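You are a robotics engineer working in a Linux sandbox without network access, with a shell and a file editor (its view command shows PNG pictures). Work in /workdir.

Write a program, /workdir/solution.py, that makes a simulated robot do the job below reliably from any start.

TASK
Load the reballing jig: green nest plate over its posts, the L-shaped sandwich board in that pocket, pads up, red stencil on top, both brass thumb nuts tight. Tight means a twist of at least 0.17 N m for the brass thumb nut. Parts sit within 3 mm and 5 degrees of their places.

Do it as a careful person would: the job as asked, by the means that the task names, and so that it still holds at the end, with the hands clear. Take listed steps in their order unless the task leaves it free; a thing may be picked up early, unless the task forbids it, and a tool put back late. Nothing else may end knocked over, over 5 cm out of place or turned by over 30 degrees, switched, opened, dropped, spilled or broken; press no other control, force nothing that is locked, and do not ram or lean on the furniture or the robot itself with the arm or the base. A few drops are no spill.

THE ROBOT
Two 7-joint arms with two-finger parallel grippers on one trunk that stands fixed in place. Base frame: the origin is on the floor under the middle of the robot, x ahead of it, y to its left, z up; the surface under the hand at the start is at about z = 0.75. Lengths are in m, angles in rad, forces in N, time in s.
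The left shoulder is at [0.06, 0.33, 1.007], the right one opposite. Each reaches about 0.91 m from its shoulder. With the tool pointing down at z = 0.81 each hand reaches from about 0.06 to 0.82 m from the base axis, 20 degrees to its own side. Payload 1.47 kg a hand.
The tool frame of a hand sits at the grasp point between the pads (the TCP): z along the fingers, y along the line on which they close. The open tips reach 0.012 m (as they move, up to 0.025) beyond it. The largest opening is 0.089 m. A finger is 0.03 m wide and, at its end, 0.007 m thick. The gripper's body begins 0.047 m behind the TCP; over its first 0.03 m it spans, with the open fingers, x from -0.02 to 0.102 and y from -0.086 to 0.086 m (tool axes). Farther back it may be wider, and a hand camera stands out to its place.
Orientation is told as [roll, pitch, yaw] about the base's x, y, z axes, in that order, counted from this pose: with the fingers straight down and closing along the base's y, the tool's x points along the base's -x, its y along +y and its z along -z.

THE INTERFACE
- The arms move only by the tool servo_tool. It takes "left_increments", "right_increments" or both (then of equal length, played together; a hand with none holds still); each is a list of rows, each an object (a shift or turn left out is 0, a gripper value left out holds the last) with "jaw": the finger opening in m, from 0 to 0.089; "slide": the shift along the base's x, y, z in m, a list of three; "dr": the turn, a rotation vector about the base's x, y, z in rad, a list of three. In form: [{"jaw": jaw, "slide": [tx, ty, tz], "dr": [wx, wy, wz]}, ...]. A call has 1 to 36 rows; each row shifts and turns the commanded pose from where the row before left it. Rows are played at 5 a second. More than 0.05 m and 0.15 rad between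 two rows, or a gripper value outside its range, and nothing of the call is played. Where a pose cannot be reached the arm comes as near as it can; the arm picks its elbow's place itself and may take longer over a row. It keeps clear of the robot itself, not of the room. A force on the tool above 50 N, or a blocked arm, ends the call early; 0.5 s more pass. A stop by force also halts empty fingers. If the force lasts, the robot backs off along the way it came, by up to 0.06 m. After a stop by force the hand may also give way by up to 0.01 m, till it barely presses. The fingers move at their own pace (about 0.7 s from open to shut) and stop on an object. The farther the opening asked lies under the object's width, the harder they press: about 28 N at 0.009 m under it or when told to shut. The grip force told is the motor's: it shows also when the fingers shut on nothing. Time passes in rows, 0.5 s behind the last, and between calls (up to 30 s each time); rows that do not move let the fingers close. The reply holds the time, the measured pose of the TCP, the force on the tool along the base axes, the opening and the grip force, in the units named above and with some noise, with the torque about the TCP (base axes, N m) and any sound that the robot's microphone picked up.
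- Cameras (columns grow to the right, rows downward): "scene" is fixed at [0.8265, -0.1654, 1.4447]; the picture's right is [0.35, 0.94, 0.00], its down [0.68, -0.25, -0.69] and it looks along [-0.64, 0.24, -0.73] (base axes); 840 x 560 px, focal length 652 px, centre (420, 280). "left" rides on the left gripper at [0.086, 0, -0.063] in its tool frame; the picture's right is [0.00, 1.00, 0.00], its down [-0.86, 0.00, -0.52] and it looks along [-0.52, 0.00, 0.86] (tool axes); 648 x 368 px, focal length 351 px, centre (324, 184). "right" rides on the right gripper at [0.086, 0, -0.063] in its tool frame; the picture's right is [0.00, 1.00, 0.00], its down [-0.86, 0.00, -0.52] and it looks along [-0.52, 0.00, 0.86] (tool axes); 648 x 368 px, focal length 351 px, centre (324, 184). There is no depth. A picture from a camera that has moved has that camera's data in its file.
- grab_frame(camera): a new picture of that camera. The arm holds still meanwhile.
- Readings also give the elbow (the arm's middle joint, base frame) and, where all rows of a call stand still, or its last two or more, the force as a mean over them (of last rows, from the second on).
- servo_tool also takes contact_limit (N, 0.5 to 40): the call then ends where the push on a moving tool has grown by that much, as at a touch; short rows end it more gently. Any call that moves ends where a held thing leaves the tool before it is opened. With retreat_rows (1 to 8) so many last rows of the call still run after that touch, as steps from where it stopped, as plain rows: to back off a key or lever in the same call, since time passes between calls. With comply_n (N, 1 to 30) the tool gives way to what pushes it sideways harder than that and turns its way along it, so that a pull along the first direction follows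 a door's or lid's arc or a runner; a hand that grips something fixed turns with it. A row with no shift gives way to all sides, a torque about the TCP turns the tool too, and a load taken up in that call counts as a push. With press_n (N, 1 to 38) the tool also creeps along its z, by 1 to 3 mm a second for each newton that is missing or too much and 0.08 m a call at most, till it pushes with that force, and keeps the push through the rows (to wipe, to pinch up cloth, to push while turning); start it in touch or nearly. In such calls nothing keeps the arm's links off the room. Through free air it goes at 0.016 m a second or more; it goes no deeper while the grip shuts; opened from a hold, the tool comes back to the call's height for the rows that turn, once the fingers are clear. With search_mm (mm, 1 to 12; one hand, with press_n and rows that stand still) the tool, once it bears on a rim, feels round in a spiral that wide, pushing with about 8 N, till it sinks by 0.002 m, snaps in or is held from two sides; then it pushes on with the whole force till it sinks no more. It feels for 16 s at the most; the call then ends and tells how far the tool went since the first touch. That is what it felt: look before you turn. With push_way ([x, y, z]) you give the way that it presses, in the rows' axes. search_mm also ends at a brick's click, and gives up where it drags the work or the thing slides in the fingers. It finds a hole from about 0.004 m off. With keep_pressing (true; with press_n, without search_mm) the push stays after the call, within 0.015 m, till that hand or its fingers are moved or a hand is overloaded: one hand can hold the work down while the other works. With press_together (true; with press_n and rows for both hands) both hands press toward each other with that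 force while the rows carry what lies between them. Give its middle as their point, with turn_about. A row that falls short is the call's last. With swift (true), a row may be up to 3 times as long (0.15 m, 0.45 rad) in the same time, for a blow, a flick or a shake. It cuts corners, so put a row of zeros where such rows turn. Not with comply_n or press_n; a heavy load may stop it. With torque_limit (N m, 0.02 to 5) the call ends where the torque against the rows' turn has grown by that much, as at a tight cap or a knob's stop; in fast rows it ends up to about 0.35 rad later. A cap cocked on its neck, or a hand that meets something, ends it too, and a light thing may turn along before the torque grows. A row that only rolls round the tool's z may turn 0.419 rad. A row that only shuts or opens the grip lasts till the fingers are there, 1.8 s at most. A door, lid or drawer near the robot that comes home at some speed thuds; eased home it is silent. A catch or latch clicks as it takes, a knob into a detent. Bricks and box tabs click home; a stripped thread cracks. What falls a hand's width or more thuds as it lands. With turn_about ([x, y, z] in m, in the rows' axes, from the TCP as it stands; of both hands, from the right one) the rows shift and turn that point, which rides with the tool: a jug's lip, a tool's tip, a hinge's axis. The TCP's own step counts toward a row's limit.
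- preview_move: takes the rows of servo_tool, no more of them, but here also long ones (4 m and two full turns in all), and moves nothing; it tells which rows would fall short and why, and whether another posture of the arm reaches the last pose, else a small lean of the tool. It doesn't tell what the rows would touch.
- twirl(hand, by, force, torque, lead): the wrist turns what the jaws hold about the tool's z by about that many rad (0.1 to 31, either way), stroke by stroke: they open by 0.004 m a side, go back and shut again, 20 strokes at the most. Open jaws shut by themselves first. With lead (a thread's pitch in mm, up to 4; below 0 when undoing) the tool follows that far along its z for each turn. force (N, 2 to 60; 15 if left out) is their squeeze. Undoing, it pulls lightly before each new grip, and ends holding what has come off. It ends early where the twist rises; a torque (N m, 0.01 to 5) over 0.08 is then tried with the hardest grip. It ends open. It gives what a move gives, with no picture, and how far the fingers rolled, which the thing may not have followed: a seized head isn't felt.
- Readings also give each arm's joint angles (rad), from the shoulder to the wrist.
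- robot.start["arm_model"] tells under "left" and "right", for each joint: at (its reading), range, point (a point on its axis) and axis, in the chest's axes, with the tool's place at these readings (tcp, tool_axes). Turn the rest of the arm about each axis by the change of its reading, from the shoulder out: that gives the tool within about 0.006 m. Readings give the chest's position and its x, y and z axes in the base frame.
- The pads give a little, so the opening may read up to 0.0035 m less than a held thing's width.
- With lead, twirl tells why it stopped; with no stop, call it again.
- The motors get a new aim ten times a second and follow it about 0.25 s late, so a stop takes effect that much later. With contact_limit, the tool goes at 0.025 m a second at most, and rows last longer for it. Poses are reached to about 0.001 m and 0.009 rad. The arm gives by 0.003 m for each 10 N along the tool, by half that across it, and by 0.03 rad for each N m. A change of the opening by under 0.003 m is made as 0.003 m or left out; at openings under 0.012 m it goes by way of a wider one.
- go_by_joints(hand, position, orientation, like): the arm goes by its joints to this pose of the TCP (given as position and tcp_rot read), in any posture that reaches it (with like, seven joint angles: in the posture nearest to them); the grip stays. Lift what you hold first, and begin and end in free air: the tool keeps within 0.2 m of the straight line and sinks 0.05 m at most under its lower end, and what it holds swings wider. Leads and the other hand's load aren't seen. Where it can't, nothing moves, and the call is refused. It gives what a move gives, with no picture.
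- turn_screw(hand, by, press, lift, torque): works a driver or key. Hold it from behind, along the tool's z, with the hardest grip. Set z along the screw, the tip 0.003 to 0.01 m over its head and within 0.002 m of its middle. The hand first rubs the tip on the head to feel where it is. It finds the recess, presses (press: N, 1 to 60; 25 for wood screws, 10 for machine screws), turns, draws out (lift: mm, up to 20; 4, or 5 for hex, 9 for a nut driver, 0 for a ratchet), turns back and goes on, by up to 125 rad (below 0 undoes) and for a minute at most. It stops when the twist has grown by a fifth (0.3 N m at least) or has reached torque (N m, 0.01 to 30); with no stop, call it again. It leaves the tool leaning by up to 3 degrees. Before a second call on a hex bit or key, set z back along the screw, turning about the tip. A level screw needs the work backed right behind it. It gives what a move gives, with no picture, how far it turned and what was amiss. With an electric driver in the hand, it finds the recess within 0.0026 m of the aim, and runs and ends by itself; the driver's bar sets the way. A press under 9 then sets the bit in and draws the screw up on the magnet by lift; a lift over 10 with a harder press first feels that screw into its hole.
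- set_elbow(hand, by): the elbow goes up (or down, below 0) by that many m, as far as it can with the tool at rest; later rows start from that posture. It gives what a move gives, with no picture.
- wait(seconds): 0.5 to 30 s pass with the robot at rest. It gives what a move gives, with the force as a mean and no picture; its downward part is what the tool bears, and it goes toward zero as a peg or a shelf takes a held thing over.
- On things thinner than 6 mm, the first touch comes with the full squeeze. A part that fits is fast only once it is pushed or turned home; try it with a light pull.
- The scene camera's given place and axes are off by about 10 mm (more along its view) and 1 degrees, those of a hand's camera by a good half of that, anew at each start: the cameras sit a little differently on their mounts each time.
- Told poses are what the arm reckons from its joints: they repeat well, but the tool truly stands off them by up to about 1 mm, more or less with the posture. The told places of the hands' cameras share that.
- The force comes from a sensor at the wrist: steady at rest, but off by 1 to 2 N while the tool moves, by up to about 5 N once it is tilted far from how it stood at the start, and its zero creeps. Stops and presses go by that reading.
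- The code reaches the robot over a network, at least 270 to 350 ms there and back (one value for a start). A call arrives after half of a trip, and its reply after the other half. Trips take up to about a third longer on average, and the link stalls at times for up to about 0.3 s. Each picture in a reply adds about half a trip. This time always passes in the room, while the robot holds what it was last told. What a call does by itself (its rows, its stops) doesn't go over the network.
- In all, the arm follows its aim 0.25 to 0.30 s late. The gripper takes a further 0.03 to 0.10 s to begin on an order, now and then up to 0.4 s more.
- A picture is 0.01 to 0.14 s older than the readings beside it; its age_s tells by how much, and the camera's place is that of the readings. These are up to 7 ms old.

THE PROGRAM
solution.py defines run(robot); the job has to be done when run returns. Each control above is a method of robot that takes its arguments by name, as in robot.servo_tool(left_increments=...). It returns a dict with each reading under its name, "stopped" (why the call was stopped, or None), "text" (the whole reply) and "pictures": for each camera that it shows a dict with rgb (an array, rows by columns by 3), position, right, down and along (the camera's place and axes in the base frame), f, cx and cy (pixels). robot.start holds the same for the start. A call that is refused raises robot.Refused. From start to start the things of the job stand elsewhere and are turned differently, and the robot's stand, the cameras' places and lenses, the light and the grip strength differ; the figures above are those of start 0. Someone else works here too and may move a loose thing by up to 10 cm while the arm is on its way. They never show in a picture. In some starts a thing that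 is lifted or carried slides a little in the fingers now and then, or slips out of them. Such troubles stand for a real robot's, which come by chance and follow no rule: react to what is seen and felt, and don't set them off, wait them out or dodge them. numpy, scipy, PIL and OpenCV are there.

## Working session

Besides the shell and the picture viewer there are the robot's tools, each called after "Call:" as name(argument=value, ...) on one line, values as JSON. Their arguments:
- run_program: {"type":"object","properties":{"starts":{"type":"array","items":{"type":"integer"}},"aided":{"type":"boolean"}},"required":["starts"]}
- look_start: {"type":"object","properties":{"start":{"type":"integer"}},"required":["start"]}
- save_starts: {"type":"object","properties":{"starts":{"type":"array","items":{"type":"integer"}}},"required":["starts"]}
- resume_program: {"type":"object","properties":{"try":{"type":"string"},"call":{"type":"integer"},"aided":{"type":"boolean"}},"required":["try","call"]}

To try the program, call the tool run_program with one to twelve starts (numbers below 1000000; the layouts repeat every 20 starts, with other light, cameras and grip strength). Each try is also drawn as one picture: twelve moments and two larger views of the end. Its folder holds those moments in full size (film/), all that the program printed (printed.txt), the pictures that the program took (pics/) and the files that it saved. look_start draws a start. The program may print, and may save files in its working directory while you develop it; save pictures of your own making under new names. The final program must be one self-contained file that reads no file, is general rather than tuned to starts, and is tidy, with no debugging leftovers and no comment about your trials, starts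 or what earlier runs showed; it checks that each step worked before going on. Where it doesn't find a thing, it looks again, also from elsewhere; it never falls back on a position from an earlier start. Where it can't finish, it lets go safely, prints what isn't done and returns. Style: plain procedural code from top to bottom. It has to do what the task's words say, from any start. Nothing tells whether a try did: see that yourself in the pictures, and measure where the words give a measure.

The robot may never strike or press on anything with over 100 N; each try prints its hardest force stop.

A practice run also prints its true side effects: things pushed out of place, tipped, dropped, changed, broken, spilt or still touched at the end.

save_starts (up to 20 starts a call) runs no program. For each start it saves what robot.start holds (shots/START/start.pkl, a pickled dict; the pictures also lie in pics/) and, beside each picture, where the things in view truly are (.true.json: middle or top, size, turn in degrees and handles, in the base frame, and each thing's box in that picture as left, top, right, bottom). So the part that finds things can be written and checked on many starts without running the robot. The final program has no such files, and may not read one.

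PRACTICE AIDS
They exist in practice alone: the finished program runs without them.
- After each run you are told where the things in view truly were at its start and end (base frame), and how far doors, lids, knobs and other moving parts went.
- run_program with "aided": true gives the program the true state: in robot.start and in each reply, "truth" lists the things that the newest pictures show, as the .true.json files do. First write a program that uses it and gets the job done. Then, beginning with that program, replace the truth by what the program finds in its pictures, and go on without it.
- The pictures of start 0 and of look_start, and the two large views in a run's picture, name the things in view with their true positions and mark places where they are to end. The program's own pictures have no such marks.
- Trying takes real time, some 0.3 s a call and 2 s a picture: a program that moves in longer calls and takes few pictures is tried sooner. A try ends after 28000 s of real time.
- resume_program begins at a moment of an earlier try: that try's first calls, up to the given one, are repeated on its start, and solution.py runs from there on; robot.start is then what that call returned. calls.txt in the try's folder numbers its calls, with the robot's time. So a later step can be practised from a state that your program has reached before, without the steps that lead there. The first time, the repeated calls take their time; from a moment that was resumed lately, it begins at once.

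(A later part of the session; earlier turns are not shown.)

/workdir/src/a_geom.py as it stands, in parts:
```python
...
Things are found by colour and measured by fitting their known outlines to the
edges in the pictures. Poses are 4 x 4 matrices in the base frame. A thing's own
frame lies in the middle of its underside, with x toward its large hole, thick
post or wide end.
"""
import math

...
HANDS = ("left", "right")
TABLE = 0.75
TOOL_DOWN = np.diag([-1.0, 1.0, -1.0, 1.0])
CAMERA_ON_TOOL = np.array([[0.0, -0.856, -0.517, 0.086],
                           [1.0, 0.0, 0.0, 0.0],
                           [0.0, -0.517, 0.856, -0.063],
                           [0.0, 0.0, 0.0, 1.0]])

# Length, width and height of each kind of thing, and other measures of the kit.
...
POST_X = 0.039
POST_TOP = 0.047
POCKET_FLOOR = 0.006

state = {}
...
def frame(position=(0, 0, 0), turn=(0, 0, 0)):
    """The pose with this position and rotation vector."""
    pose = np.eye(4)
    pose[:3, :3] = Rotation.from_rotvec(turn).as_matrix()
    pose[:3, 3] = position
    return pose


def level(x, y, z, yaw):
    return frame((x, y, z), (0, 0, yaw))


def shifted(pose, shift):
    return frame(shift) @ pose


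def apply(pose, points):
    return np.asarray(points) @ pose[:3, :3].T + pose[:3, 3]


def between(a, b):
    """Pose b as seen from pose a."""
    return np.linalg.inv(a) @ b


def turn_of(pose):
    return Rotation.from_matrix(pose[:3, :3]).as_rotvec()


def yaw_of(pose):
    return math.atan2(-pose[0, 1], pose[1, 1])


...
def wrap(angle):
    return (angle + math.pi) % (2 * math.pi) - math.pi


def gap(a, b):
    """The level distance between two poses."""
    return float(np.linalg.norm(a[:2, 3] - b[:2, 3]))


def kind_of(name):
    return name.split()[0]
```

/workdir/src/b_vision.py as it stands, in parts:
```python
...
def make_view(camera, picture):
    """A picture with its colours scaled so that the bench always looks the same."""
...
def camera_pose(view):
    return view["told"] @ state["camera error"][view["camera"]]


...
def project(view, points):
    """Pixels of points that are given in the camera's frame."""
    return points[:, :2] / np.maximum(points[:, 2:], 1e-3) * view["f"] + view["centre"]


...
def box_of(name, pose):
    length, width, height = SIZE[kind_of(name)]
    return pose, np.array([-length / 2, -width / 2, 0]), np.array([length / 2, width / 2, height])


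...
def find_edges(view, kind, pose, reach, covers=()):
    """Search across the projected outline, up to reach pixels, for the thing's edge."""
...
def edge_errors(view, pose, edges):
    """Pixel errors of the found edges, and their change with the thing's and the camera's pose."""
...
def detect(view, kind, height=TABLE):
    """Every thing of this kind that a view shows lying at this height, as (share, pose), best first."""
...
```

View /workdir/start0/pics/000_scene.png

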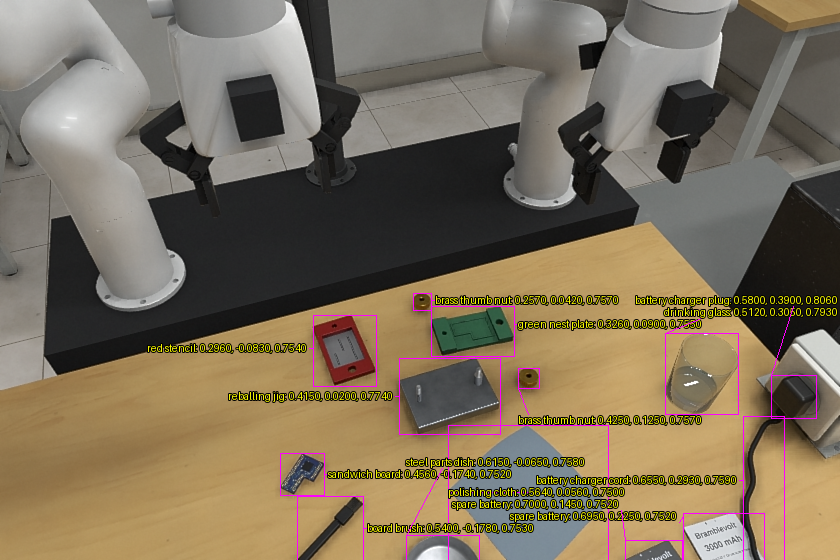

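```bash
cd /workdir; cat > t4.py <<'E'
import json,numpy as np
for s in range(20):
    T={}
    for c in ['scene','left','right']:
        for t in json.load(open(f'shots/{s}/pics/000_{c}.true.json'))['things']: T[(t['name'],tuple(t.get('centre',[0])))]=t
    out=''
    for n in ['jig','nest','sandwich','stencil','nut','glass']:
        for t in T.values():
            if n in t['name']: out+=' %s(%.3f,%.3f,%d)'%(n[:2],*t['centre'][:2],t.get('yaw',0) or 0)
    print(s,out)
    if s in(0,5):
        for t in T.values(): print('   ',t)
E
python t4.py; tail -30 runs/006_start2/printed.txt; ls runs
```

```text
0  ji(0.415,0.020,-90) ne(0.326,0.090,-95) sa(0.456,-0.174,-45) st(0.296,-0.083,-177) nu(0.257,0.042,-71) nu(0.425,0.125,32) gl(0.512,0.305,90)
    {'name': 'green nest plate', 'centre': [0.326, 0.09, 0.755], 'size': [0.1, 0.056, 0.011], 'yaw': -95.0, 'tilt': 0, 'foot_top_z': [0.75, 0.761], 'box': [488, 0, 607, 59]}
    {'name': 'sandwich board', 'centre': [0.456, -0.174, 0.752], 'size': [0.046, 0.03, 0.005], 'yaw': -45.0, 'tilt': 0, 'foot_top_z': [0.75, 0.755], 'box': [275, 118, 318, 152]}
    {'name': 'red stencil', 'centre': [0.296, -0.083, 0.754], 'size': [0.1, 0.056, 0.008], 'yaw': -177.0, 'tilt': 0, 'foot_top_z': [0.75, 0.758], 'box': [354, 0, 410, 46]}
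    {'name': 'brass thumb nut', 'centre': [0.257, 0.042, 0.757], 'size': [0.024, 0.024, 0.014], 'yaw': -71.0, 'tilt': 0, 'foot_top_z': [0.75, 0.764]}
    {'name': 'brass thumb nut', 'centre': [0.425, 0.125, 0.757], 'size': [0.024, 0.024, 0.014], 'yaw': 32.0, 'tilt': 0, 'foot_top_z': [0.75, 0.764], 'box': [536, 106, 561, 128]}
    {'name': 'drinking glass', 'centre': [0.512, 0.305, 0.793], 'size': [0.064, 0.062, 0.085], 'yaw': 90.0, 'tilt': 0, 'foot_top_z': [0.75, 0.835], 'box': [635, 168, 648, 201]}
    {'name': 'reballing jig', 'centre': [0.415, 0.02, 0.774], 'size': [0.106, 0.074, 0.047], 'yaw': -90.0, 'tilt': 0, 'foot_top_z': [0.75, 0.797], 'box': [412, 75, 519, 141]}
    {'name': 'battery charger plug', 'centre': [0.58, 0.39, 0.806], 'size': [0.036, 0.04, 0.043], 'yaw': 0.0, 'tilt': 90, 'foot_top_z': [0.786, 0.826]}
    {'name': 'polishing cloth', 'centre': [0.564, 0.056, 0.75], 'corners': [[0.482, 0.096, 0.751], [0.528, -0.024, 0.75], [0.649, 0.016, 0.751], [0.603, 0.136, 0.75]], 'top_z': 0.751, 'own_corners': [[0.649, 0.016, 0.751], [0.603, 0.136, 0.75], [0.482, 0.096, 0.751], [0.528, -0.024, 0.75]], 'lies_open': 1.0, 'box': [410, 157, 512, 254]}
    {'name': 'board brush', 'centre': [0.54, -0.178, 0.753], 'size': [0.132, 0.014, 0.007], 'yaw': 121.0, 'tilt': 0, 'foot_top_z': [0.75, 0.757], 'box': [254, 170, 340, 218]}
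    {'name': 'battery charger cord', 'centre': [0.655, 0.293, 0.759], 'corners': [[0.579, 0.371, 0.756], [0.767, 0.207, 0.757], [0.767, 0.207, 0.757], [0.582, 0.382, 0.755]], 'top_z': 0.776, 'box': [544, 232, 648, 302]}
    {'name': 'spare battery', 'centre': [0.695, 0.225, 0.752], 'size': [0.062, 0.079, 0.005], 'yaw': 86.0, 'tilt': 0, 'foot_top_z': [0.75, 0.755], 'box': [530, 256, 580, 296]}
    {'name': 'spare battery', 'centre': [0.7, 0.145, 0.752], 'size': [0.062, 0.079, 0.005], 'yaw': 93.0, 'tilt': 0, 'foot_top_z': [0.75, 0.755], 'box': [476, 259, 526, 297]}
    {'name': 'press weight', 'centre': [0.615, -0.24, 0.776], 'size': [0.08, 0.048, 0.052], 'yaw': 66.0, 'tilt': 0, 'foot_top_z': [0.75, 0.802], 'box': [221, 216, 286, 267]}
    {'name': 'steel parts dish', 'centre': [0.615, -0.065, 0.758], 'size': [0.08, 0.078, 0.015], 'yaw': 90.0, 'tilt': 0, 'foot_top_z': [0.75, 0.765], 'box': [347, 219, 403, 263]}
1  ji(0.465,0.020,-90) ne(0.377,0.170,15) sa(0.482,0.176,120) st(0.471,-0.241,-10) nu(0.406,-0.098,-179) nu(0.322,0.010,-49) gl(0.562,0.305,90)
2  ji(0.465,0.020,-90) ne(0.476,0.181,-111) sa(0.370,0.189,103) st(0.502,-0.194,90) nu(0.339,-0.103,-175) nu(0.440,-0.092,5) gl(0.562,0.305,90)
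3  ji(0.415,0.020,-90) ne(0.430,0.154,65) sa(0.250,-0.017,-69) st(0.274,-0.132,-104) nu(0.435,-0.194,-160) nu(0.315,0.141,-83) gl(0.512,0.305,90)
4  ji(0.465,-0.080,-90) ne(0.457,0.094,30) sa(0.506,-0.346,-140) st(0.414,-0.196,-11) nu(0.358,-0.078,27) nu(0.408,-0.366,-59) gl(0.562,0.205,90)
5  ji(0.715,0.020,-90) ne(0.618,0.205,124) sa(0.587,-0.018,-135) st(0.667,-0.130,-5) nu(0.641,-0.224,81) nu(0.580,0.110,-68)
    {'name': 'green nest plate', 'centre': [0.618, 0.205, 0.755], 'size': [0.1, 0.056, 0.011], 'yaw': 124.0, 'tilt': 0, 'foot_top_z': [0.75, 0.761], 'box': [613, 232, 648, 278]}
    {'name': 'sandwich board', 'centre': [0.587, -0.018, 0.752], 'size': [0.046, 0.03, 0.005], 'yaw': -135.0, 'tilt': 0, 'foot_top_z': [0.75, 0.755], 'box': [477, 203, 511, 241]}
    {'name': 'red stencil', 'centre': [0.667, -0.13, 0.754], 'size': [0.1, 0.056, 0.008], 'yaw': -5.0, 'tilt': 0, 'foot_top_z': [0.75, 0.758], 'box': [363, 237, 420, 299]}
    {'name': 'brass thumb nut', 'centre': [0.641, -0.224, 0.757], 'size': [0.024, 0.024, 0.014], 'yaw': 81.0, 'tilt': 0, 'foot_top_z': [0.75, 0.764], 'box': [309, 248, 329, 267]}
    {'name': 'brass thumb nut', 'centre': [0.58, 0.11, 0.757], 'size': [0.024, 0.024, 0.014], 'yaw': -68.0, 'tilt': 0, 'foot_top_z': [0.75, 0.764], 'box': [589, 211, 616, 232]}
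    {'name': 'reballing jig', 'centre': [0.715, 0.02, 0.774], 'size': [0.106, 0.074, 0.047], 'yaw': -90.0, 'tilt': 0, 'foot_top_z': [0.75, 0.797], 'box': [451, 277, 545, 321]}
6  ji(0.415,0.070,-90) ne(0.443,0.245,89) sa(0.286,0.195,62) st(0.334,-0.064,137) nu(0.366,0.217,-18) nu(0.326,0.086,-120) gl(0.512,0.355,90)
7  ji(0.515,0.020,-90) ne(0.408,0.198,-148) sa(0.355,0.042,143) st(0.449,-0.235,92) nu(0.514,-0.194,-122) nu(0.401,-0.098,-64) gl(0.612,0.305,90)
8  ji(0.465,-0.080,-90) ne(0.503,0.067,-102) sa(0.363,-0.042,28) st(0.411,-0.281,62) nu(0.329,-0.154,112) nu(0.429,0.099,-158) gl(0.562,0.205,90)
9  ji(0.415,0.020,-90) ne(0.348,0.180,83) sa(0.263,0.089,-102) st(0.396,-0.213,-31) nu(0.320,0.038,-180) nu(0.270,-0.086,35) gl(0.512,0.305,90)
10  ji(0.465,0.070,-90) ne(0.436,0.230,107) sa(0.321,-0.143,32) st(0.365,0.026,-91) nu(0.294,0.226,-35) nu(0.512,0.243,151) gl(0.562,0.355,90)
11  ji(0.515,0.120,-90) ne(0.462,0.298,86) sa(0.364,0.102,-41) st(0.402,-0.121,-120) nu(0.433,0.105,-131) nu(0.472,0.000,-43) gl(0.612,0.405,90)
12  ji(0.515,-0.030,-90) ne(0.493,0.147,-162) sa(0.366,0.001,12) st(0.450,-0.314,-1) nu(0.514,-0.223,-26) nu(0.432,-0.001,-33) gl(0.612,0.255,90)
13  ji(0.465,0.070,-90) ne(0.397,0.240,162) sa(0.390,0.131,-76) st(0.419,-0.151,6) nu(0.291,-0.071,155) nu(0.317,-0.002,36) gl(0.562,0.355,90)
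14  ji(0.415,0.020,-90) ne(0.398,0.174,-113) sa(0.286,-0.022,-44) st(0.438,-0.213,-89) nu(0.363,-0.078,-148) nu(0.306,0.162,108) gl(0.512,0.305,90)
15  ji(0.415,-0.030,-90) ne(0.329,0.099,126) sa(0.452,0.086,-160) st(0.296,-0.233,-160) nu(0.267,-0.064,-111) nu(0.391,-0.164,62) gl(0.512,0.255,90)
16  ji(0.465,-0.030,-90) ne(0.394,0.141,-161) sa(0.370,-0.008,66) st(0.461,-0.214,-132) nu(0.360,-0.074,-160) nu(0.346,-0.129,116) gl(0.562,0.255,90)
17  ji(0.415,0.070,-90) ne(0.437,0.254,-82) sa(0.271,0.210,-165) st(0.320,-0.162,17) nu(0.312,0.040,-157) nu(0.446,-0.081,77) gl(0.512,0.355,90)
18  ji(0.465,0.070,-90) ne(0.351,0.171,-100) sa(0.470,-0.194,-67) st(0.451,-0.107,10) nu(0.428,0.211,47) nu(0.488,0.164,-126) gl(0.562,0.355,90)
19  ji(0.715,0.020,-90) ne(0.691,0.187,-103) sa(0.609,0.197,149) st(0.653,-0.225,174) nu(0.612,0.065,-150) nu(0.578,-0.059,77)
-0.0003 [0.4001, 0.1503, 0.8703] [0.003, 0.0, 1.578] 152.9
-0.0003 [0.4002, 0.1503, 0.8703] [0.003, 0.0, 1.578] 154.0
0.001 [0.4015, 0.1508, 0.8704] [0.003, 0.0, 1.578] 155.1
-0.001 [0.3998, 0.1508, 0.8702] [0.004, 0.0, 1.569] 156.2
0.003 [0.4028, 0.1503, 0.8703] [0.003, 0.0, 1.602] 157.3
-0.003 [0.4003, 0.1501, 0.8705] [0.002, 0.0, 1.569] 158.4
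jig [0.4828 0.02   0.825 ] [0.4826, 0.0215, 0.8251] [-0.007, -0.005, -0.002] [1.255, 0.525, -0.625, 1.878, 0.384, 0.864, -2.702]
jig [0.465  0.0022 0.825 ] [0.4649, 0.0022, 0.8255] [0.002, -0.002, -1.565] [1.546, 0.579, -0.949, 1.974, 0.602, 0.899, -1.297]
jig [0.4472 0.02   0.825 ] [0.4469, 0.0194, 0.8248] [0.004, 0.0, -3.136] [1.759, 0.773, -1.185, 1.955, 0.848, 1.035, 0.173]
jig [0.465  0.0378 0.825 ] [0.465, 0.0384, 0.8245] [0.004, -0.004, 1.574] [1.758, 1.019, -1.325, 1.82, 1.072, 1.237, 1.66]
stencil [ 0.502  -0.1679  0.7903] [0.5022, -0.1673, 0.7904] [-0.002, 0.005, 1.574] [1.576, 0.948, -1.342, 2.147, 1.108, 1.075, 1.19]
stencil [ 0.4759 -0.194   0.7903] [0.476, -0.1949, 0.7903] [0.002, 0.0, 3.142] [1.539, 0.613, -1.23, 2.306, 0.845, 0.808, -0.284]
stencil [ 0.502  -0.2201  0.7903] [0.5016, -0.2211, 0.7907] [0.002, -0.002, -1.571] [1.201, 0.436, -0.955, 2.271, 0.569, 0.689, -1.735]
stencil [ 0.5281 -0.194   0.7903] [0.5282, -0.194, 0.7902] [0.0, -0.002, 0.0] [0.756, 0.375, -0.478, 2.166, 0.281, 0.654, -3.061]
stencil [ 0.502  -0.1529  0.7916] [0.5014, -0.1534, 0.7919] [0.002, 0.539, 1.576] [1.611, 1.065, -1.23, 1.93, 0.564, 1.11, 1.705]
stencil [ 0.5046 -0.194   0.8003] [0.5044, -0.1932, 0.7999] [0.0, -0.599, -3.14] [0.784, 0.82, -0.733, 1.567, 0.543, 1.593, -0.115]
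nut [ 0.312  -0.1054  0.7916] [0.3124, -0.1051, 0.7913] [0.004, -0.002, -3.056] [1.55, -0.101, -0.848, 2.714, -0.161, 0.506, 0.761]
nut [ 0.3414 -0.13    0.7916] [0.3415, -0.1303, 0.7914] [0.0, -0.004, -1.485] [1.974, -0.246, -1.426, 2.674, -0.48, 0.559, -0.688]
nut [ 0.366  -0.1006  0.7916] [0.3655, -0.1005, 0.7912] [0.002, -0.003, 0.089] [2.283, -0.634, -1.688, 2.498, -0.946, 0.813, -1.906]
nut [ 0.3366 -0.076   0.7916] [0.3368, -0.0761, 0.7913] [0.005, 0.002, 1.656] [1.541, 0.058, -0.789, 2.583, 0.086, 0.525, 2.162]
nut [ 0.2981 -0.1066  0.7906] [0.2983, -0.1063, 0.7908] [-0.005, 0.547, -3.06] [1.431, -0.197, -0.646, 2.871, -1.63, 0.45, 2.217]
nut [ 0.3394 -0.1076  0.8   ] [0.3391, -0.1081, 0.8] [-0.009, -0.6, -1.471] [2.941, -0.614, -1.958, 2.22, -0.883, 1.435, -0.12]
0.089 0.0889 [0.3306, -0.2499, 0.7624] [0.0, -0.3, 0.9] stopped in row 22 (right hand): the force on the tool changed by as much as was asked; the commanded pose now lies on the row's line, as far along as the tool got
0.075 0.0749 [0.3298, -0.2499, 0.7673] [-0.1, -0.2, 0.5] stopped in row 16 (right hand): the force on the tool changed by as much as was asked; the commanded pose now lies on the row's line, as far along as the tool got
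0.066 0.0659 [0.3305, -0.2499, 0.7697] [0.1, 0.0, 0.7] stopped in row 15 (right hand): the force on the tool changed by as much as was asked; the commanded pose now lies on the row's line, as far along as the tool got
0.056 0.0562 [0.3309, -0.2491, 0.7717] [0.2, 0.3, 0.9] stopped in row 13 (right hand): the force on the tool changed by as much as was asked; the commanded pose now lies on the row's line, as far along as the tool got
0.04 0.04 [0.3306, -0.2506, 0.7739] [0.0, -0.2, 0.6] stopped in row 10 (right hand): the force on the tool changed by as much as was asked; the commanded pose now lies on the row's line, as far along as the tool got
0.03 0.0299 [0.3308, -0.2498, 0.7748] [0.3, 0.1, 0.7] stopped in row 9 (right hand): the force on the tool changed by as much as was asked; the commanded pose now lies on the row's line, as far along as the tool got
0.024 0.0241 [0.3303, -0.2492, 0.7749] [-0.2, 0.1, 1.2] stopped in row 8 (right hand): the force on the tool changed by as much as was asked; the commanded pose now lies on the row's line, as far along as the tool got
0.0 0.0 [0.33, -0.2493, 0.7741] [-0.5, 0.1, 1.1] stopped in row 10 (right hand): the force on the tool changed by as much as was asked; the commanded pose now lies on the row's line, as far along as the tool got
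002_start1
003_start0
004_start0
005_start5
006_start2
```

```bash
cd /workdir; cat > t5.py <<'E'
import pickle,json,time
exec(open('src/a_geom.py').read());exec(open('src/b_vision.py').read())
np.set_printoptions(precision=4,suppress=True,linewidth=170)
for s in range(20):
    st=pickle.load(open(f'shots/{s}/start.pkl','rb'))
    out=[]
    for h in HANDS:
        v=make_view(h,st['pictures'][h])
        t=frame(st[h+'_position'],Rotation.from_euler('xyz',st[h+'_tcp_rot']).as_rotvec())@TOOL_DOWN
        d=between(t@CAMERA_ON_TOOL,v['told'])
        out+=[d[:3,3]*1000,turn_of(d)*1000,round(v['f'],1)]
    print(s,*[np.round(o,1) for o in out],st['left_joint angles'][6],st['right_joint angles'][6])
print([ (j['range']) for j in st['arm_model']['left']['joints']] if 'joints' in st['arm_model']['left'] else st['arm_model']['left'])
sh=pickle.load(open('runs/006_start2/shots.pkl','rb'))
ims=[g['pictures'][h]['rgb'] for n,h,r,g in sh if n=='jig']
cv2.imwrite('v/jigs.png',np.vstack([np.hstack(ims[0:2]),np.hstack(ims[4:6]),np.hstack(ims[6:8])])[:,:,::-1])
E
python t5.py
```

```text
0 [-1.4  0.4 -0.7] [ 0.3  0.6 -0.8] 351.3 [-0.4  0.5  0.5] [ 0.4 -0.1 -0.6] 351.3 -2.705 -2.435
1 [ 1.1  0.7 -0.9] [ 0.8 -1.   0.1] 351.3 [ 0.8 -0.9 -0.5] [ 0.4 -0.8  0.6] 351.3 -2.604 -2.477
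2 [-1.1 -0.6 -1.8] [-0.4  0.4  1.8] 351.3 [-0.9  0.  -0.1] [ 0.2 -0.5  0.8] 351.3 -2.684 -2.436
3 [ 0.9 -0.4 -1.5] [-0.1 -0.9  0.4] 351.3 [-0.2 -0.9 -0.4] [-0.5 -0.6  0.3] 351.3 -2.536 -2.421
4 [-0.3  1.  -0.3] [-0.3 -0.7 -0.8] 351.3 [0.5 0.2 0.4] [ 0.2 -0.9  1.1] 351.3 -2.473 2.503
5 [-0.9  1.  -0.4] [-0.7 -1.5 -1.5] 351.3 [0.2 0.6 0.1] [-0.6 -1.7 -0.5] 351.3 -2.658 -2.409
6 [ 0.4  1.5 -0.3] [-1.1  1.4 -1. ] 351.3 [ 0.8 -0.   0.2] [-1.6  0.5 -0.9] 351.3 2.641 -2.429
7 [-1.  -0.4 -1.2] [-0.6  1.5 -0. ] 351.3 [-0.8 -0.2  0.1] [-0.1  2.1  0.6] 351.3 -2.62 -2.433
8 [-1.2  1.1 -0.4] [-0.  -1.   0.5] 351.3 [0.3 0.9 0.9] [ 0.8 -1.6 -0.3] 351.3 -2.611 -2.395
9 [ 0.5  1.8 -0.4] [0.7 0.2 0.3] 351.3 [ 0.9 -0.1  0.1] [ 0.3 -0.  -1.1] 351.3 -2.539 -2.471
10 [-0.9  1.4 -0.4] [-0.1  1.5  1.5] 351.3 [0.2 0.5 0.1] [-0.1  1.3  1.9] 351.3 2.813 -2.522
11 [-1.  -0.5 -1.6] [-2.1 -1.4  0.4] 351.3 [-0.8  0.1  0.1] [-1.6 -2.5 -1.3] 351.3 -2.327 -2.468
12 [ 0.2 -0.5 -1.3] [ 0.5 -1.4  0.8] 351.3 [-0.1 -0.5 -0.6] [ 0.8 -1.3  0.1] 351.3 -2.473 -2.429
13 [-0.4 -0.7 -1.5] [-1.5  0.4 -0.7] 351.3 [-0.8 -0.5 -0.4] [-2.   0.2 -0. ] 351.3 -2.709 -2.601
14 [ 1.7  0.6 -1.2] [ 1.  -0.2  1.1] 351.3 [ 0.6 -0.8 -0.8] [ 1.8  0.3 -0. ] 351.3 -2.733 -2.424
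15 [ 0.8  1.5 -0.6] [ 2.  -0.5  1.6] 351.3 [ 0.9 -0.3 -0.2] [1.5 0.3 1.5] 351.3 -2.569 -2.346
16 [ 0.4  0.8 -0.3] [-0.1  0.1 -1.4] 351.3 [ 0.6  0.4 -0.1] [ 1.6  1.4 -2.1] 351.3 -2.62 -2.635
17 [ 0.7  1.4 -0.7] [-0.3 -0.1 -1.9] 351.3 [ 0.9 -0.2 -0. ] [ 0.  -0.2 -1.4] 351.3 -2.714 -2.426
18 [ 0.8  0.9 -0.4] [ 0.3 -1.5  0.7] 351.3 [ 0.8 -0.2 -0.2] [ 0.6 -0.9  0.2] 351.3 -2.772 -2.608
19 [ 1.   0.3 -1. ] [-1.4 -1.7  1.8] 351.3 [ 0.6 -0.8 -0.7] [-1.5 -1.8  1.3] 351.3 -2.677 -2.435
{'at': [0.68033, -0.25447, -0.24976, 2.19021, -0.06737, 1.19817, -2.67734], 'range': [[-3.05433, 3.05433], [-2.02458, 2.05949], [-3.05433, 3.05433], [-0.05236, 3.15905], [-3.05433, 3.05433], [-1.65806, 3.10669], [-3.05433, 3.05433]], 'point': [[0.06, 0.33, 0.0], [0.06, 0.33, 0.0], [0.0027, 0.3764, 0.2836], [0.0491, 0.3555, 0.2964], [0.3621, 0.2052, 0.244], [0.3621, 0.2052, 0.244], [0.4302, 0.1713, 0.1471]], 'axis': [[0.0, 0.0, -1.0], [0.629, 0.7774, 0.0], [0.1957, -0.1584, -0.9678], [0.4235, 0.9037, -0.0622], [-0.8338, 0.4158, 0.3632], [0.4464, 0.8948, 0.0004], [-0.0011, 0.0001, 1.0]], 'slides': [False, False, False, False, False, False, False], 'tcp': [0.4304, 0.1713, -0.0027], 'tool_axes': [[-1.0, -0.0015, -0.0011], [-0.0015, 1.0, -0.0001], [0.0011, -0.0001, -1.0]]}
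```

View /workdir/v/jigs.png

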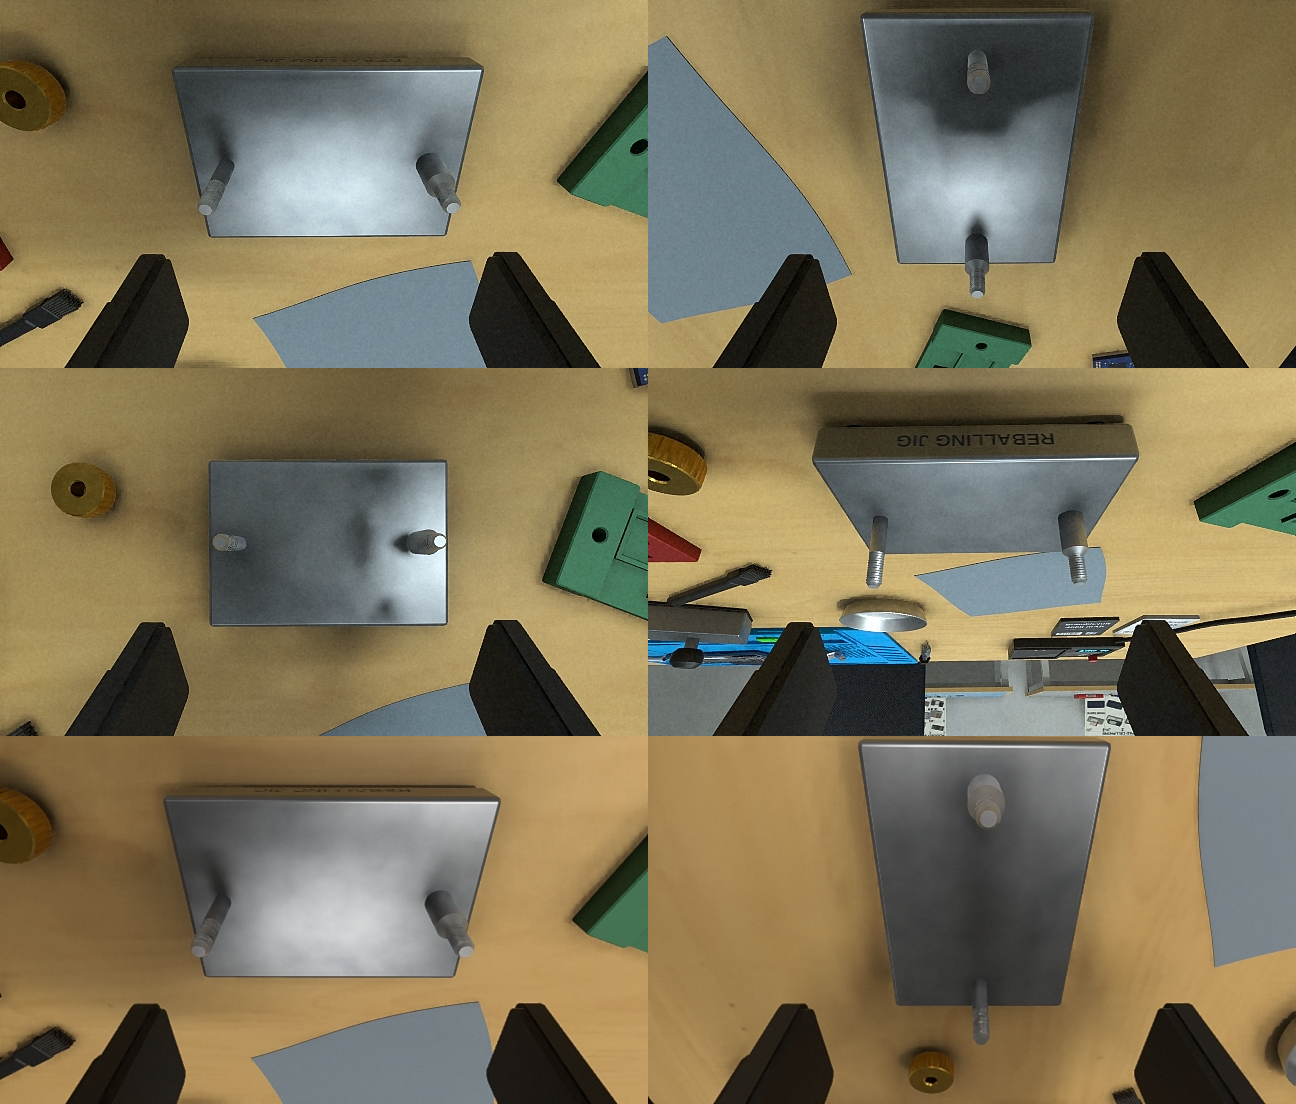

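```bash
cd /workdir; python - <<'E'
s=open('src/a_geom.py').read()
s=s.replace('''edges in the pictures. Poses are 4 x 4 matrices in the base frame. A thing's own
frame lies in the middle of its underside, with x toward its large hole, thick
post or wide end.
''','''edges in the pictures. Poses are 4 x 4 matrices in the base frame. A thing's own
frame lies in the middle of its underside, with x toward its large hole, thick
post or wide end. A hand's frame lies at its TCP, with z up along the fingers, y
along their closing line and the camera on the -x side.
''')
s=s.replace('''TOOL_DOWN = np.diag([-1.0, 1.0, -1.0, 1.0])
CAMERA_ON_TOOL = np.array([[0.0, -0.856, -0.517, 0.086],
                           [1.0, 0.0, 0.0, 0.0],
                           [0.0, -0.517, 0.856, -0.063],
                           [0.0, 0.0, 0.0, 1.0]])
''','''SHOULDER = {"left": np.array([0.06, 0.33, 1.007]), "right": np.array([0.06, -0.33, 1.007])}
CAMERA_ON_HAND = np.array([-0.086, 0.0, 0.063])
''')
s=s.replace('''POCKET_FLOOR = 0.006
''','''# Where each thing belongs, in the jig's frame.
SEAT = {"jig": (0, 0, 0), "nest": (0, 0, 0.018), "board": (0, 0, 0.024), "stencil": (0, 0, 0.0286),
        "nut 1": (POST_X, 0, 0.0364), "nut 2": (-POST_X, 0, 0.0364)}
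''')
open('src/a_geom.py','w').write(s)
E
cat > src/c_motion.py <<'E'


# ---------------------------------------------------------------- moving

CARRY_HEIGHT = 0.84
CRUISE_HEIGHT = 0.90
WIDE_OPEN = 0.089


def note(reply):
    state["reply"] = reply
    return reply


def reading(hand, name):
    return state["reply"][f"{hand}_{name}"]


def hand_pose(hand):
    """The hand's pose, in the frame that its own pictures are told in."""
    turn = Rotation.from_euler("xyz", reading(hand, "tcp_rot")).as_rotvec()
    return frame(reading(hand, "position") + state["offset"][hand], turn)


def tip_depth(opening):
    """How far the finger tips reach below the TCP."""
    return math.sqrt(0.055 ** 2 - (opening / 2 - 0.0095) ** 2) - 0.030


def bearing(hand, pose):
    x, y = pose[:2, 3] - SHOULDER[hand][:2]
    return math.atan2(y, x)


def wrist_roll(hand, pose):
    """The last joint's angle that a pose needs, counted like the yaw."""
    return wrap(yaw_of(pose) - bearing(hand, pose) - math.pi)


def strain(hand, pose):
    """Near 0 for an easy pose of the arm; over 1 for one that it can't be trusted to reach."""
    x, y, z = apply(pose, [0, 0, 0.247]) - SHOULDER[hand]
    stretch = math.hypot(math.hypot(x, y) - 0.076, z)
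    return max((stretch - 0.42) / 0.215, (0.48 - math.hypot(x, y)) / 0.25, abs(wrist_roll(hand, pose)) - 1.85, 0)


def play(hand, rows, **options):
    for first in range(0, len(rows), 36):
        reply = note(state["robot"].servo_tool(**{hand + "_increments": rows[first:first + 36]}, **options))
        if reply["stopped"]:
            break
    return reply


def move(hand, goal, opening=None, step=0.035, **options):
    """Go straight to a pose; the wrist turns the way round that keeps it within its range."""
    start = hand_pose(hand)
    roll = reading(hand, "joint angles")[6] * (1 if hand == "left" else -1)
    roll += wrap(wrist_roll(hand, start) - roll)
    swing = wrist_roll(hand, goal) - roll + bearing(hand, goal) - bearing(hand, start)
    leans = [turn_of(level(0, 0, 0, -yaw_of(pose)) @ pose) for pose in (start, goal)]
    way = goal[:3, 3] - start[:3, 3]
    count = max(1, math.ceil(np.linalg.norm(way) / step), math.ceil(math.hypot(swing, math.dist(*leans)) / 0.13))
    turns = [level(0, 0, 0, yaw_of(start) + swing * part) @ frame(turn=leans[0] + (leans[1] - leans[0]) * part)
             for part in np.linspace(0, 1, count + 1)]
    rows = [{"slide": (way / count).tolist(), "dr": turn_of(b @ a.T).tolist()} for a, b in zip(turns, turns[1:])]
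    if opening is not None:
        rows[0]["jaw"] = opening
    return play(hand, rows + [{"slide": [0, 0, 0]}], **options)


def align(hand, goal):
    """Go to a near pose and take out what the servo leaves over."""
    for _ in range(4):
        move(hand, goal, step=0.01)
        left_over = between(goal, hand_pose(hand))
        if np.linalg.norm(left_over[:2, 3]) < 0.0004 and np.linalg.norm(turn_of(left_over)) < 0.008:
            break


def rise(hand, by, step=0.02, **options):
    count = max(1, math.ceil(abs(by) / step))
    return play(hand, [{"slide": [0, 0, by / count]}] * count + [{"slide": [0, 0, 0]}], **options)


def lower(hand, height, force, step=0.002):
    """Go straight down to a height, or till something is touched. Gives the height reached."""
    rise(hand, height - hand_pose(hand)[2, 3], step, contact_limit=force)
    return hand_pose(hand)[2, 3]


def set_opening(hand, opening):
    play(hand, [{"jaw": opening}])
    play(hand, [{"slide": [0, 0, 0]}])
    return reading(hand, "grip_width")


def at_height(pose, height):
    return shifted(pose, [0, 0, height - pose[2, 3]])


def park(hand):
    """Take a hand out of the way and out of the scene camera's view, with its arm in an easy posture."""
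    if hand in state["parked"]:
        return
    side = 1 if hand == "left" else -1
    here = hand_pose(hand)
    if here[2, 3] < CRUISE_HEIGHT:
        rise(hand, CRUISE_HEIGHT - here[2, 3])
    place = [0.33, side * 0.42, 1.08]
    heading = bearing(hand, frame(place))
    move(hand, level(*place, heading + math.pi))
    try:
        note(state["robot"].go_by_joints(hand=hand, position=place, orientation=[0, 0, wrap(heading + math.pi)],
                                         like=[-side * heading, -0.3, 0, 2.3, 0, 1.1, 0]))
    except state["robot"].Refused:
        print(f"The {hand} arm keeps its posture.")
    state["parked"].add(hand)


def travel(hand, goal, opening=None, height=CRUISE_HEIGHT):
    """Go up, across and down to a pose, with the other hand out of the way."""
    park(HANDS[hand == "left"])
    state["parked"].discard(hand)
    here = hand_pose(hand)
    if gap(here, goal) < 0.05:
        height = CARRY_HEIGHT
    if here[2, 3] < height - 0.005:
        if rise(hand, height - here[2, 3])["stopped"]:
            return False
    if goal[2, 3] < height - 0.005:
        if move(hand, at_height(goal, height), opening)["stopped"]:
            return False
    return not move(hand, goal, opening)["stopped"]
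E
cat > src/d_look.py <<'E'


# ---------------------------------------------------------------- looking

def look(camera):
    """A new view. What a hand's fingers hide is marked in it."""
    view = make_view(camera, state["robot"].grab_frame(camera=camera)["pictures"][camera])
    if camera in HANDS:
        state["offset"][camera] += view["told"][:3, 3] - apply(hand_pose(camera), CAMERA_ON_HAND)
        opening = reading(camera, "grip_width")
        for side in (1, -1):
            inner, outer = side * (opening / 2 + 0.001), side * (opening / 2 + 0.03)
            view["covers"].append((hand_pose(camera), np.array([-0.017, min(inner, outer), -tip_depth(opening) - 0.001]),
                                   np.array([0.017, max(inner, outer), 0.05])))
    return view


def seat_of(name):
    return state["things"]["jig"] @ frame(SEAT[name])


def top_of_stack():
    """The largest thing that is seen from above on the jig."""
    return [name for name in ("jig", "nest", "stencil") if name in state["loaded"]][-1]


def stack_covers():
    """Boxes round the posts and the nuts on them."""
    posts = [(state["things"]["jig"], np.array([x - 0.005, -0.005, 0.018]), np.array([x + 0.005, 0.005, POST_TOP]))
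             for x in (POST_X, -POST_X)]
    return posts + [box_of(name, seat_of(name)) for name in state["loaded"] if kind_of(name) == "nut"]


def viewpoint(hand, target, height, yaw):
    """The easiest pose near this yaw from which a hand's camera has the target well in sight."""
    back = 0.3 * (height - CARRY_HEIGHT)
    poses = [level(*target[:2, 3], height, yaw + turn) @ frame((-back, 0, 0)) for turn in (0, 0.35, -0.35, 0.7, -0.7)]
    for pull in np.arange(0, 0.3, 0.02):
        for pose in poses:
            toward = np.append(np.array([0.45, SHOULDER[hand][1] / 2]) - pose[:2, 3], 0)
            pose = shifted(pose, pull * toward / np.linalg.norm(toward))
            if strain(hand, pose) < 0.95:
                return pose
    return pose


def nearer_hand(pose):
    return min(HANDS, key=lambda hand: abs(math.dist(pose[:2, 3], SHOULDER[hand][:2]) - 0.45))


def calibrate(hand):
    """Find how the hand's camera sits on its mount, from views of one plate from all round."""
    loose = [name for name in ("nest", "stencil") if name not in state["loaded"]]
    name = min(loose or ["stencil"], key=lambda name: math.dist(state["things"][name][:2, 3], SHOULDER[hand][:2]))
    target, sightings = state["things"][name], []
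    for roll, height in ((0.0, 0.93), (1.3, 0.84), (2.5, 0.92), (0.6, 0.84), (-1.1, 0.93), (-2.4, 0.84)):
        travel(hand, viewpoint(hand, target, height, bearing(hand, target) + math.pi + roll), WIDE_OPEN)
        view = look(hand)
        fits = [fit(view, name, pose, LOOSE) for _, pose in detect(view, name, target[2, 3])]
        pose, share = max(fits, key=lambda item: item[1], default=(None, 0))
        if share < 0.6:
            return False
        if not sightings:
            target = level(*pose[:2, 3], target[2, 3], yaw_of(pose))
        sightings.append((view, find_edges(view, name, pose, 2.5)))

    spread = np.array([0.02] * 3 + [0.03] * 3 + [1.0] * 3)
    change, guess = np.zeros(9), target
    for tolerance in (20, 10, 5, 2, 1, 0.5, 0.5, 0.5):
        terms = [edge_errors(view, target, edges) for view, edges in sightings]
        error = np.concatenate([term[0] for term in terms])
        slope = np.vstack([np.c_[by_camera, by_thing[:, [0, 1, 5]]] for _, by_thing, by_camera in terms])
        weighted = slope.T / (1 + (error / tolerance) ** 2)
        change -= np.linalg.solve(weighted @ slope + np.diag(spread ** -2.0), weighted @ error + change / spread ** 2)
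        state["camera error"][hand] = frame(change[:3], change[3:6])
        target = guess @ level(change[6], change[7], 0, change[8])
    worst = max(np.median(abs(term[0])) for term in terms)
    print(f"The {hand} camera fits its views to {worst:.2f} px.")
    if worst > 1.0:
        state["camera error"][hand] = np.eye(4)
        return False
    state["things"][name] = target
    return True


def thick_post_ahead(view, jig):
    """Above 0 where the post on the jig's +x side shows the edges of the thick shank."""
    camera = camera_pose(view)
    eye = between(jig, camera)[:3, 3]
    heights = np.linspace(0.021, 0.032, 12)
    vote = 0.0
    for side in (1, -1):
        foot = np.array([side * POST_X, 0, 0])
        across = np.cross(eye - foot, [0, 0, 1])
        across /= np.linalg.norm(across)
        offsets = np.arange(-0.007, 0.00701, 0.00025)
        points = foot + offsets[:, None, None] * across + heights[None, :, None] * np.array([0, 0, 1])
        pixels = project(view, apply(between(camera, jig), points.reshape(-1, 3)))
        profile = map_coordinates(mix(view, "bright"), pixels.T[::-1], order=1, mode="nearest")
        steps = abs(np.gradient(np.log(profile.reshape(len(offsets), -1) + 5).mean(axis=1)))
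        wide, narrow = (steps[abs(abs(offsets) - radius) < 0.0007].mean() for radius in (0.005, 0.003))
        vote += side * (wide - narrow) / (wide + narrow + 0.002)
    return vote
E
cat > t6.py <<'E'
import pickle
for f in 'a_geom b_vision c_motion d_look'.split(): exec(open(f'src/{f}.py').read())
state['camera error']={'left':frame(np.array([-1.7,3.8,2.2])/1e3,np.radians([-.05,.19,.27])),'right':frame(np.array([-4.1,1.0,10.4])/1e3,np.radians([-.6,.3,-.2]))}
sh=pickle.load(open('runs/006_start2/shots.pkl','rb'))
for n,h,r,g in sh:
    if n=='jig':
        v=make_view(h,g['pictures'][h]); p,s=fit(v,'jig',level(.465,.02,.75,math.pi/2))
        print(h,r[h+'_tcp_rot'],np.round(p[:3,3],4),round(yaw_of(p),4),round(s,2),round(thick_post_ahead(v,p),2))
E
python t6.py
```

```text
left [0.0, 0.002, -0.002] [0.4643 0.0193 0.75  ] 1.5688 0.95 1.24
left [-0.002, 0.0, 1.571] [0.4639 0.0194 0.75  ] 1.5708 0.97 1.63
left [0.002, -0.002, 3.139] [0.4633 0.0193 0.75  ] 1.5697 0.95 1.21
left [0.0, 0.0, -1.571] [0.4639 0.0192 0.75  ] 1.5712 0.99 1.35
left [0.0, 0.539, 0.002] [0.4639 0.0194 0.75  ] 1.5707 1.0 1.64
left [0.007, -0.597, -0.012] [0.4656 0.0189 0.75  ] 1.5724 0.74 0.17
right [-0.007, -0.005, -0.002] [0.4649 0.0199 0.75  ] 1.5743 0.47 1.22
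right [0.002, -0.002, -1.565] [0.4656 0.0201 0.75  ] 1.5737 0.61 0.98
right [0.004, 0.0, -3.136] [0.4646 0.0199 0.75  ] 1.5702 0.48 0.7
right [0.004, -0.004, 1.574] [0.4648 0.018  0.75  ] 1.5843 0.58 1.44
```

```bash
cd /workdir; cat > dbg.py <<'E'
def overlay(v,kind,p,covers=(),z=2,reach=3,base=None):
    im=cv2.resize(np.clip(v['rgb'] if base is None else base,0,255).astype(np.uint8)[:,:,::-1].copy(),None,fx=z,fy=z,interpolation=cv2.INTER_CUBIC)
    e=find_edges(v,kind,p,reach,covers)
    u=project(v,apply(between(camera_pose(v),p),e['points']))
    for a,m,s,f in zip(u,e['pixels'],e['seen'],e['found']):
        if f: cv2.circle(im,tuple(np.int32(((m+.5)*z-.5)*16)),20,(255,255,0),-1,cv2.LINE_AA,4)
        cv2.circle(im,tuple(np.int32(np.clip((a+.5)*z-.5,-1e4,1e4)*16)),14,(255,0,255) if s else (0,0,0),-1,cv2.LINE_AA,4)
    return im
E
cat >> t6.py <<'E'
exec(open('dbg.py').read())
ims=[]
for n,h,r,g in sh:
    if n=='jig' and h=='right':
        v=make_view(h,g['pictures'][h]); p,s=fit(v,'jig',level(.465,.02,.75,math.pi/2))
        p=level(.4648,.0199,.75,math.pi/2)
        ims.append(np.hstack([overlay(v,'jig',p)[:560,280:1030],overlay(v,'jig',p,base=np.repeat((mix(v,'jig')*3+170)[...,None],3,2))[:560,280:1030]]))
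cv2.imwrite('v/a.png',np.vstack([ims[0],ims[3]]))
E
python t6.py >/dev/null
```

```text
(no output)
```

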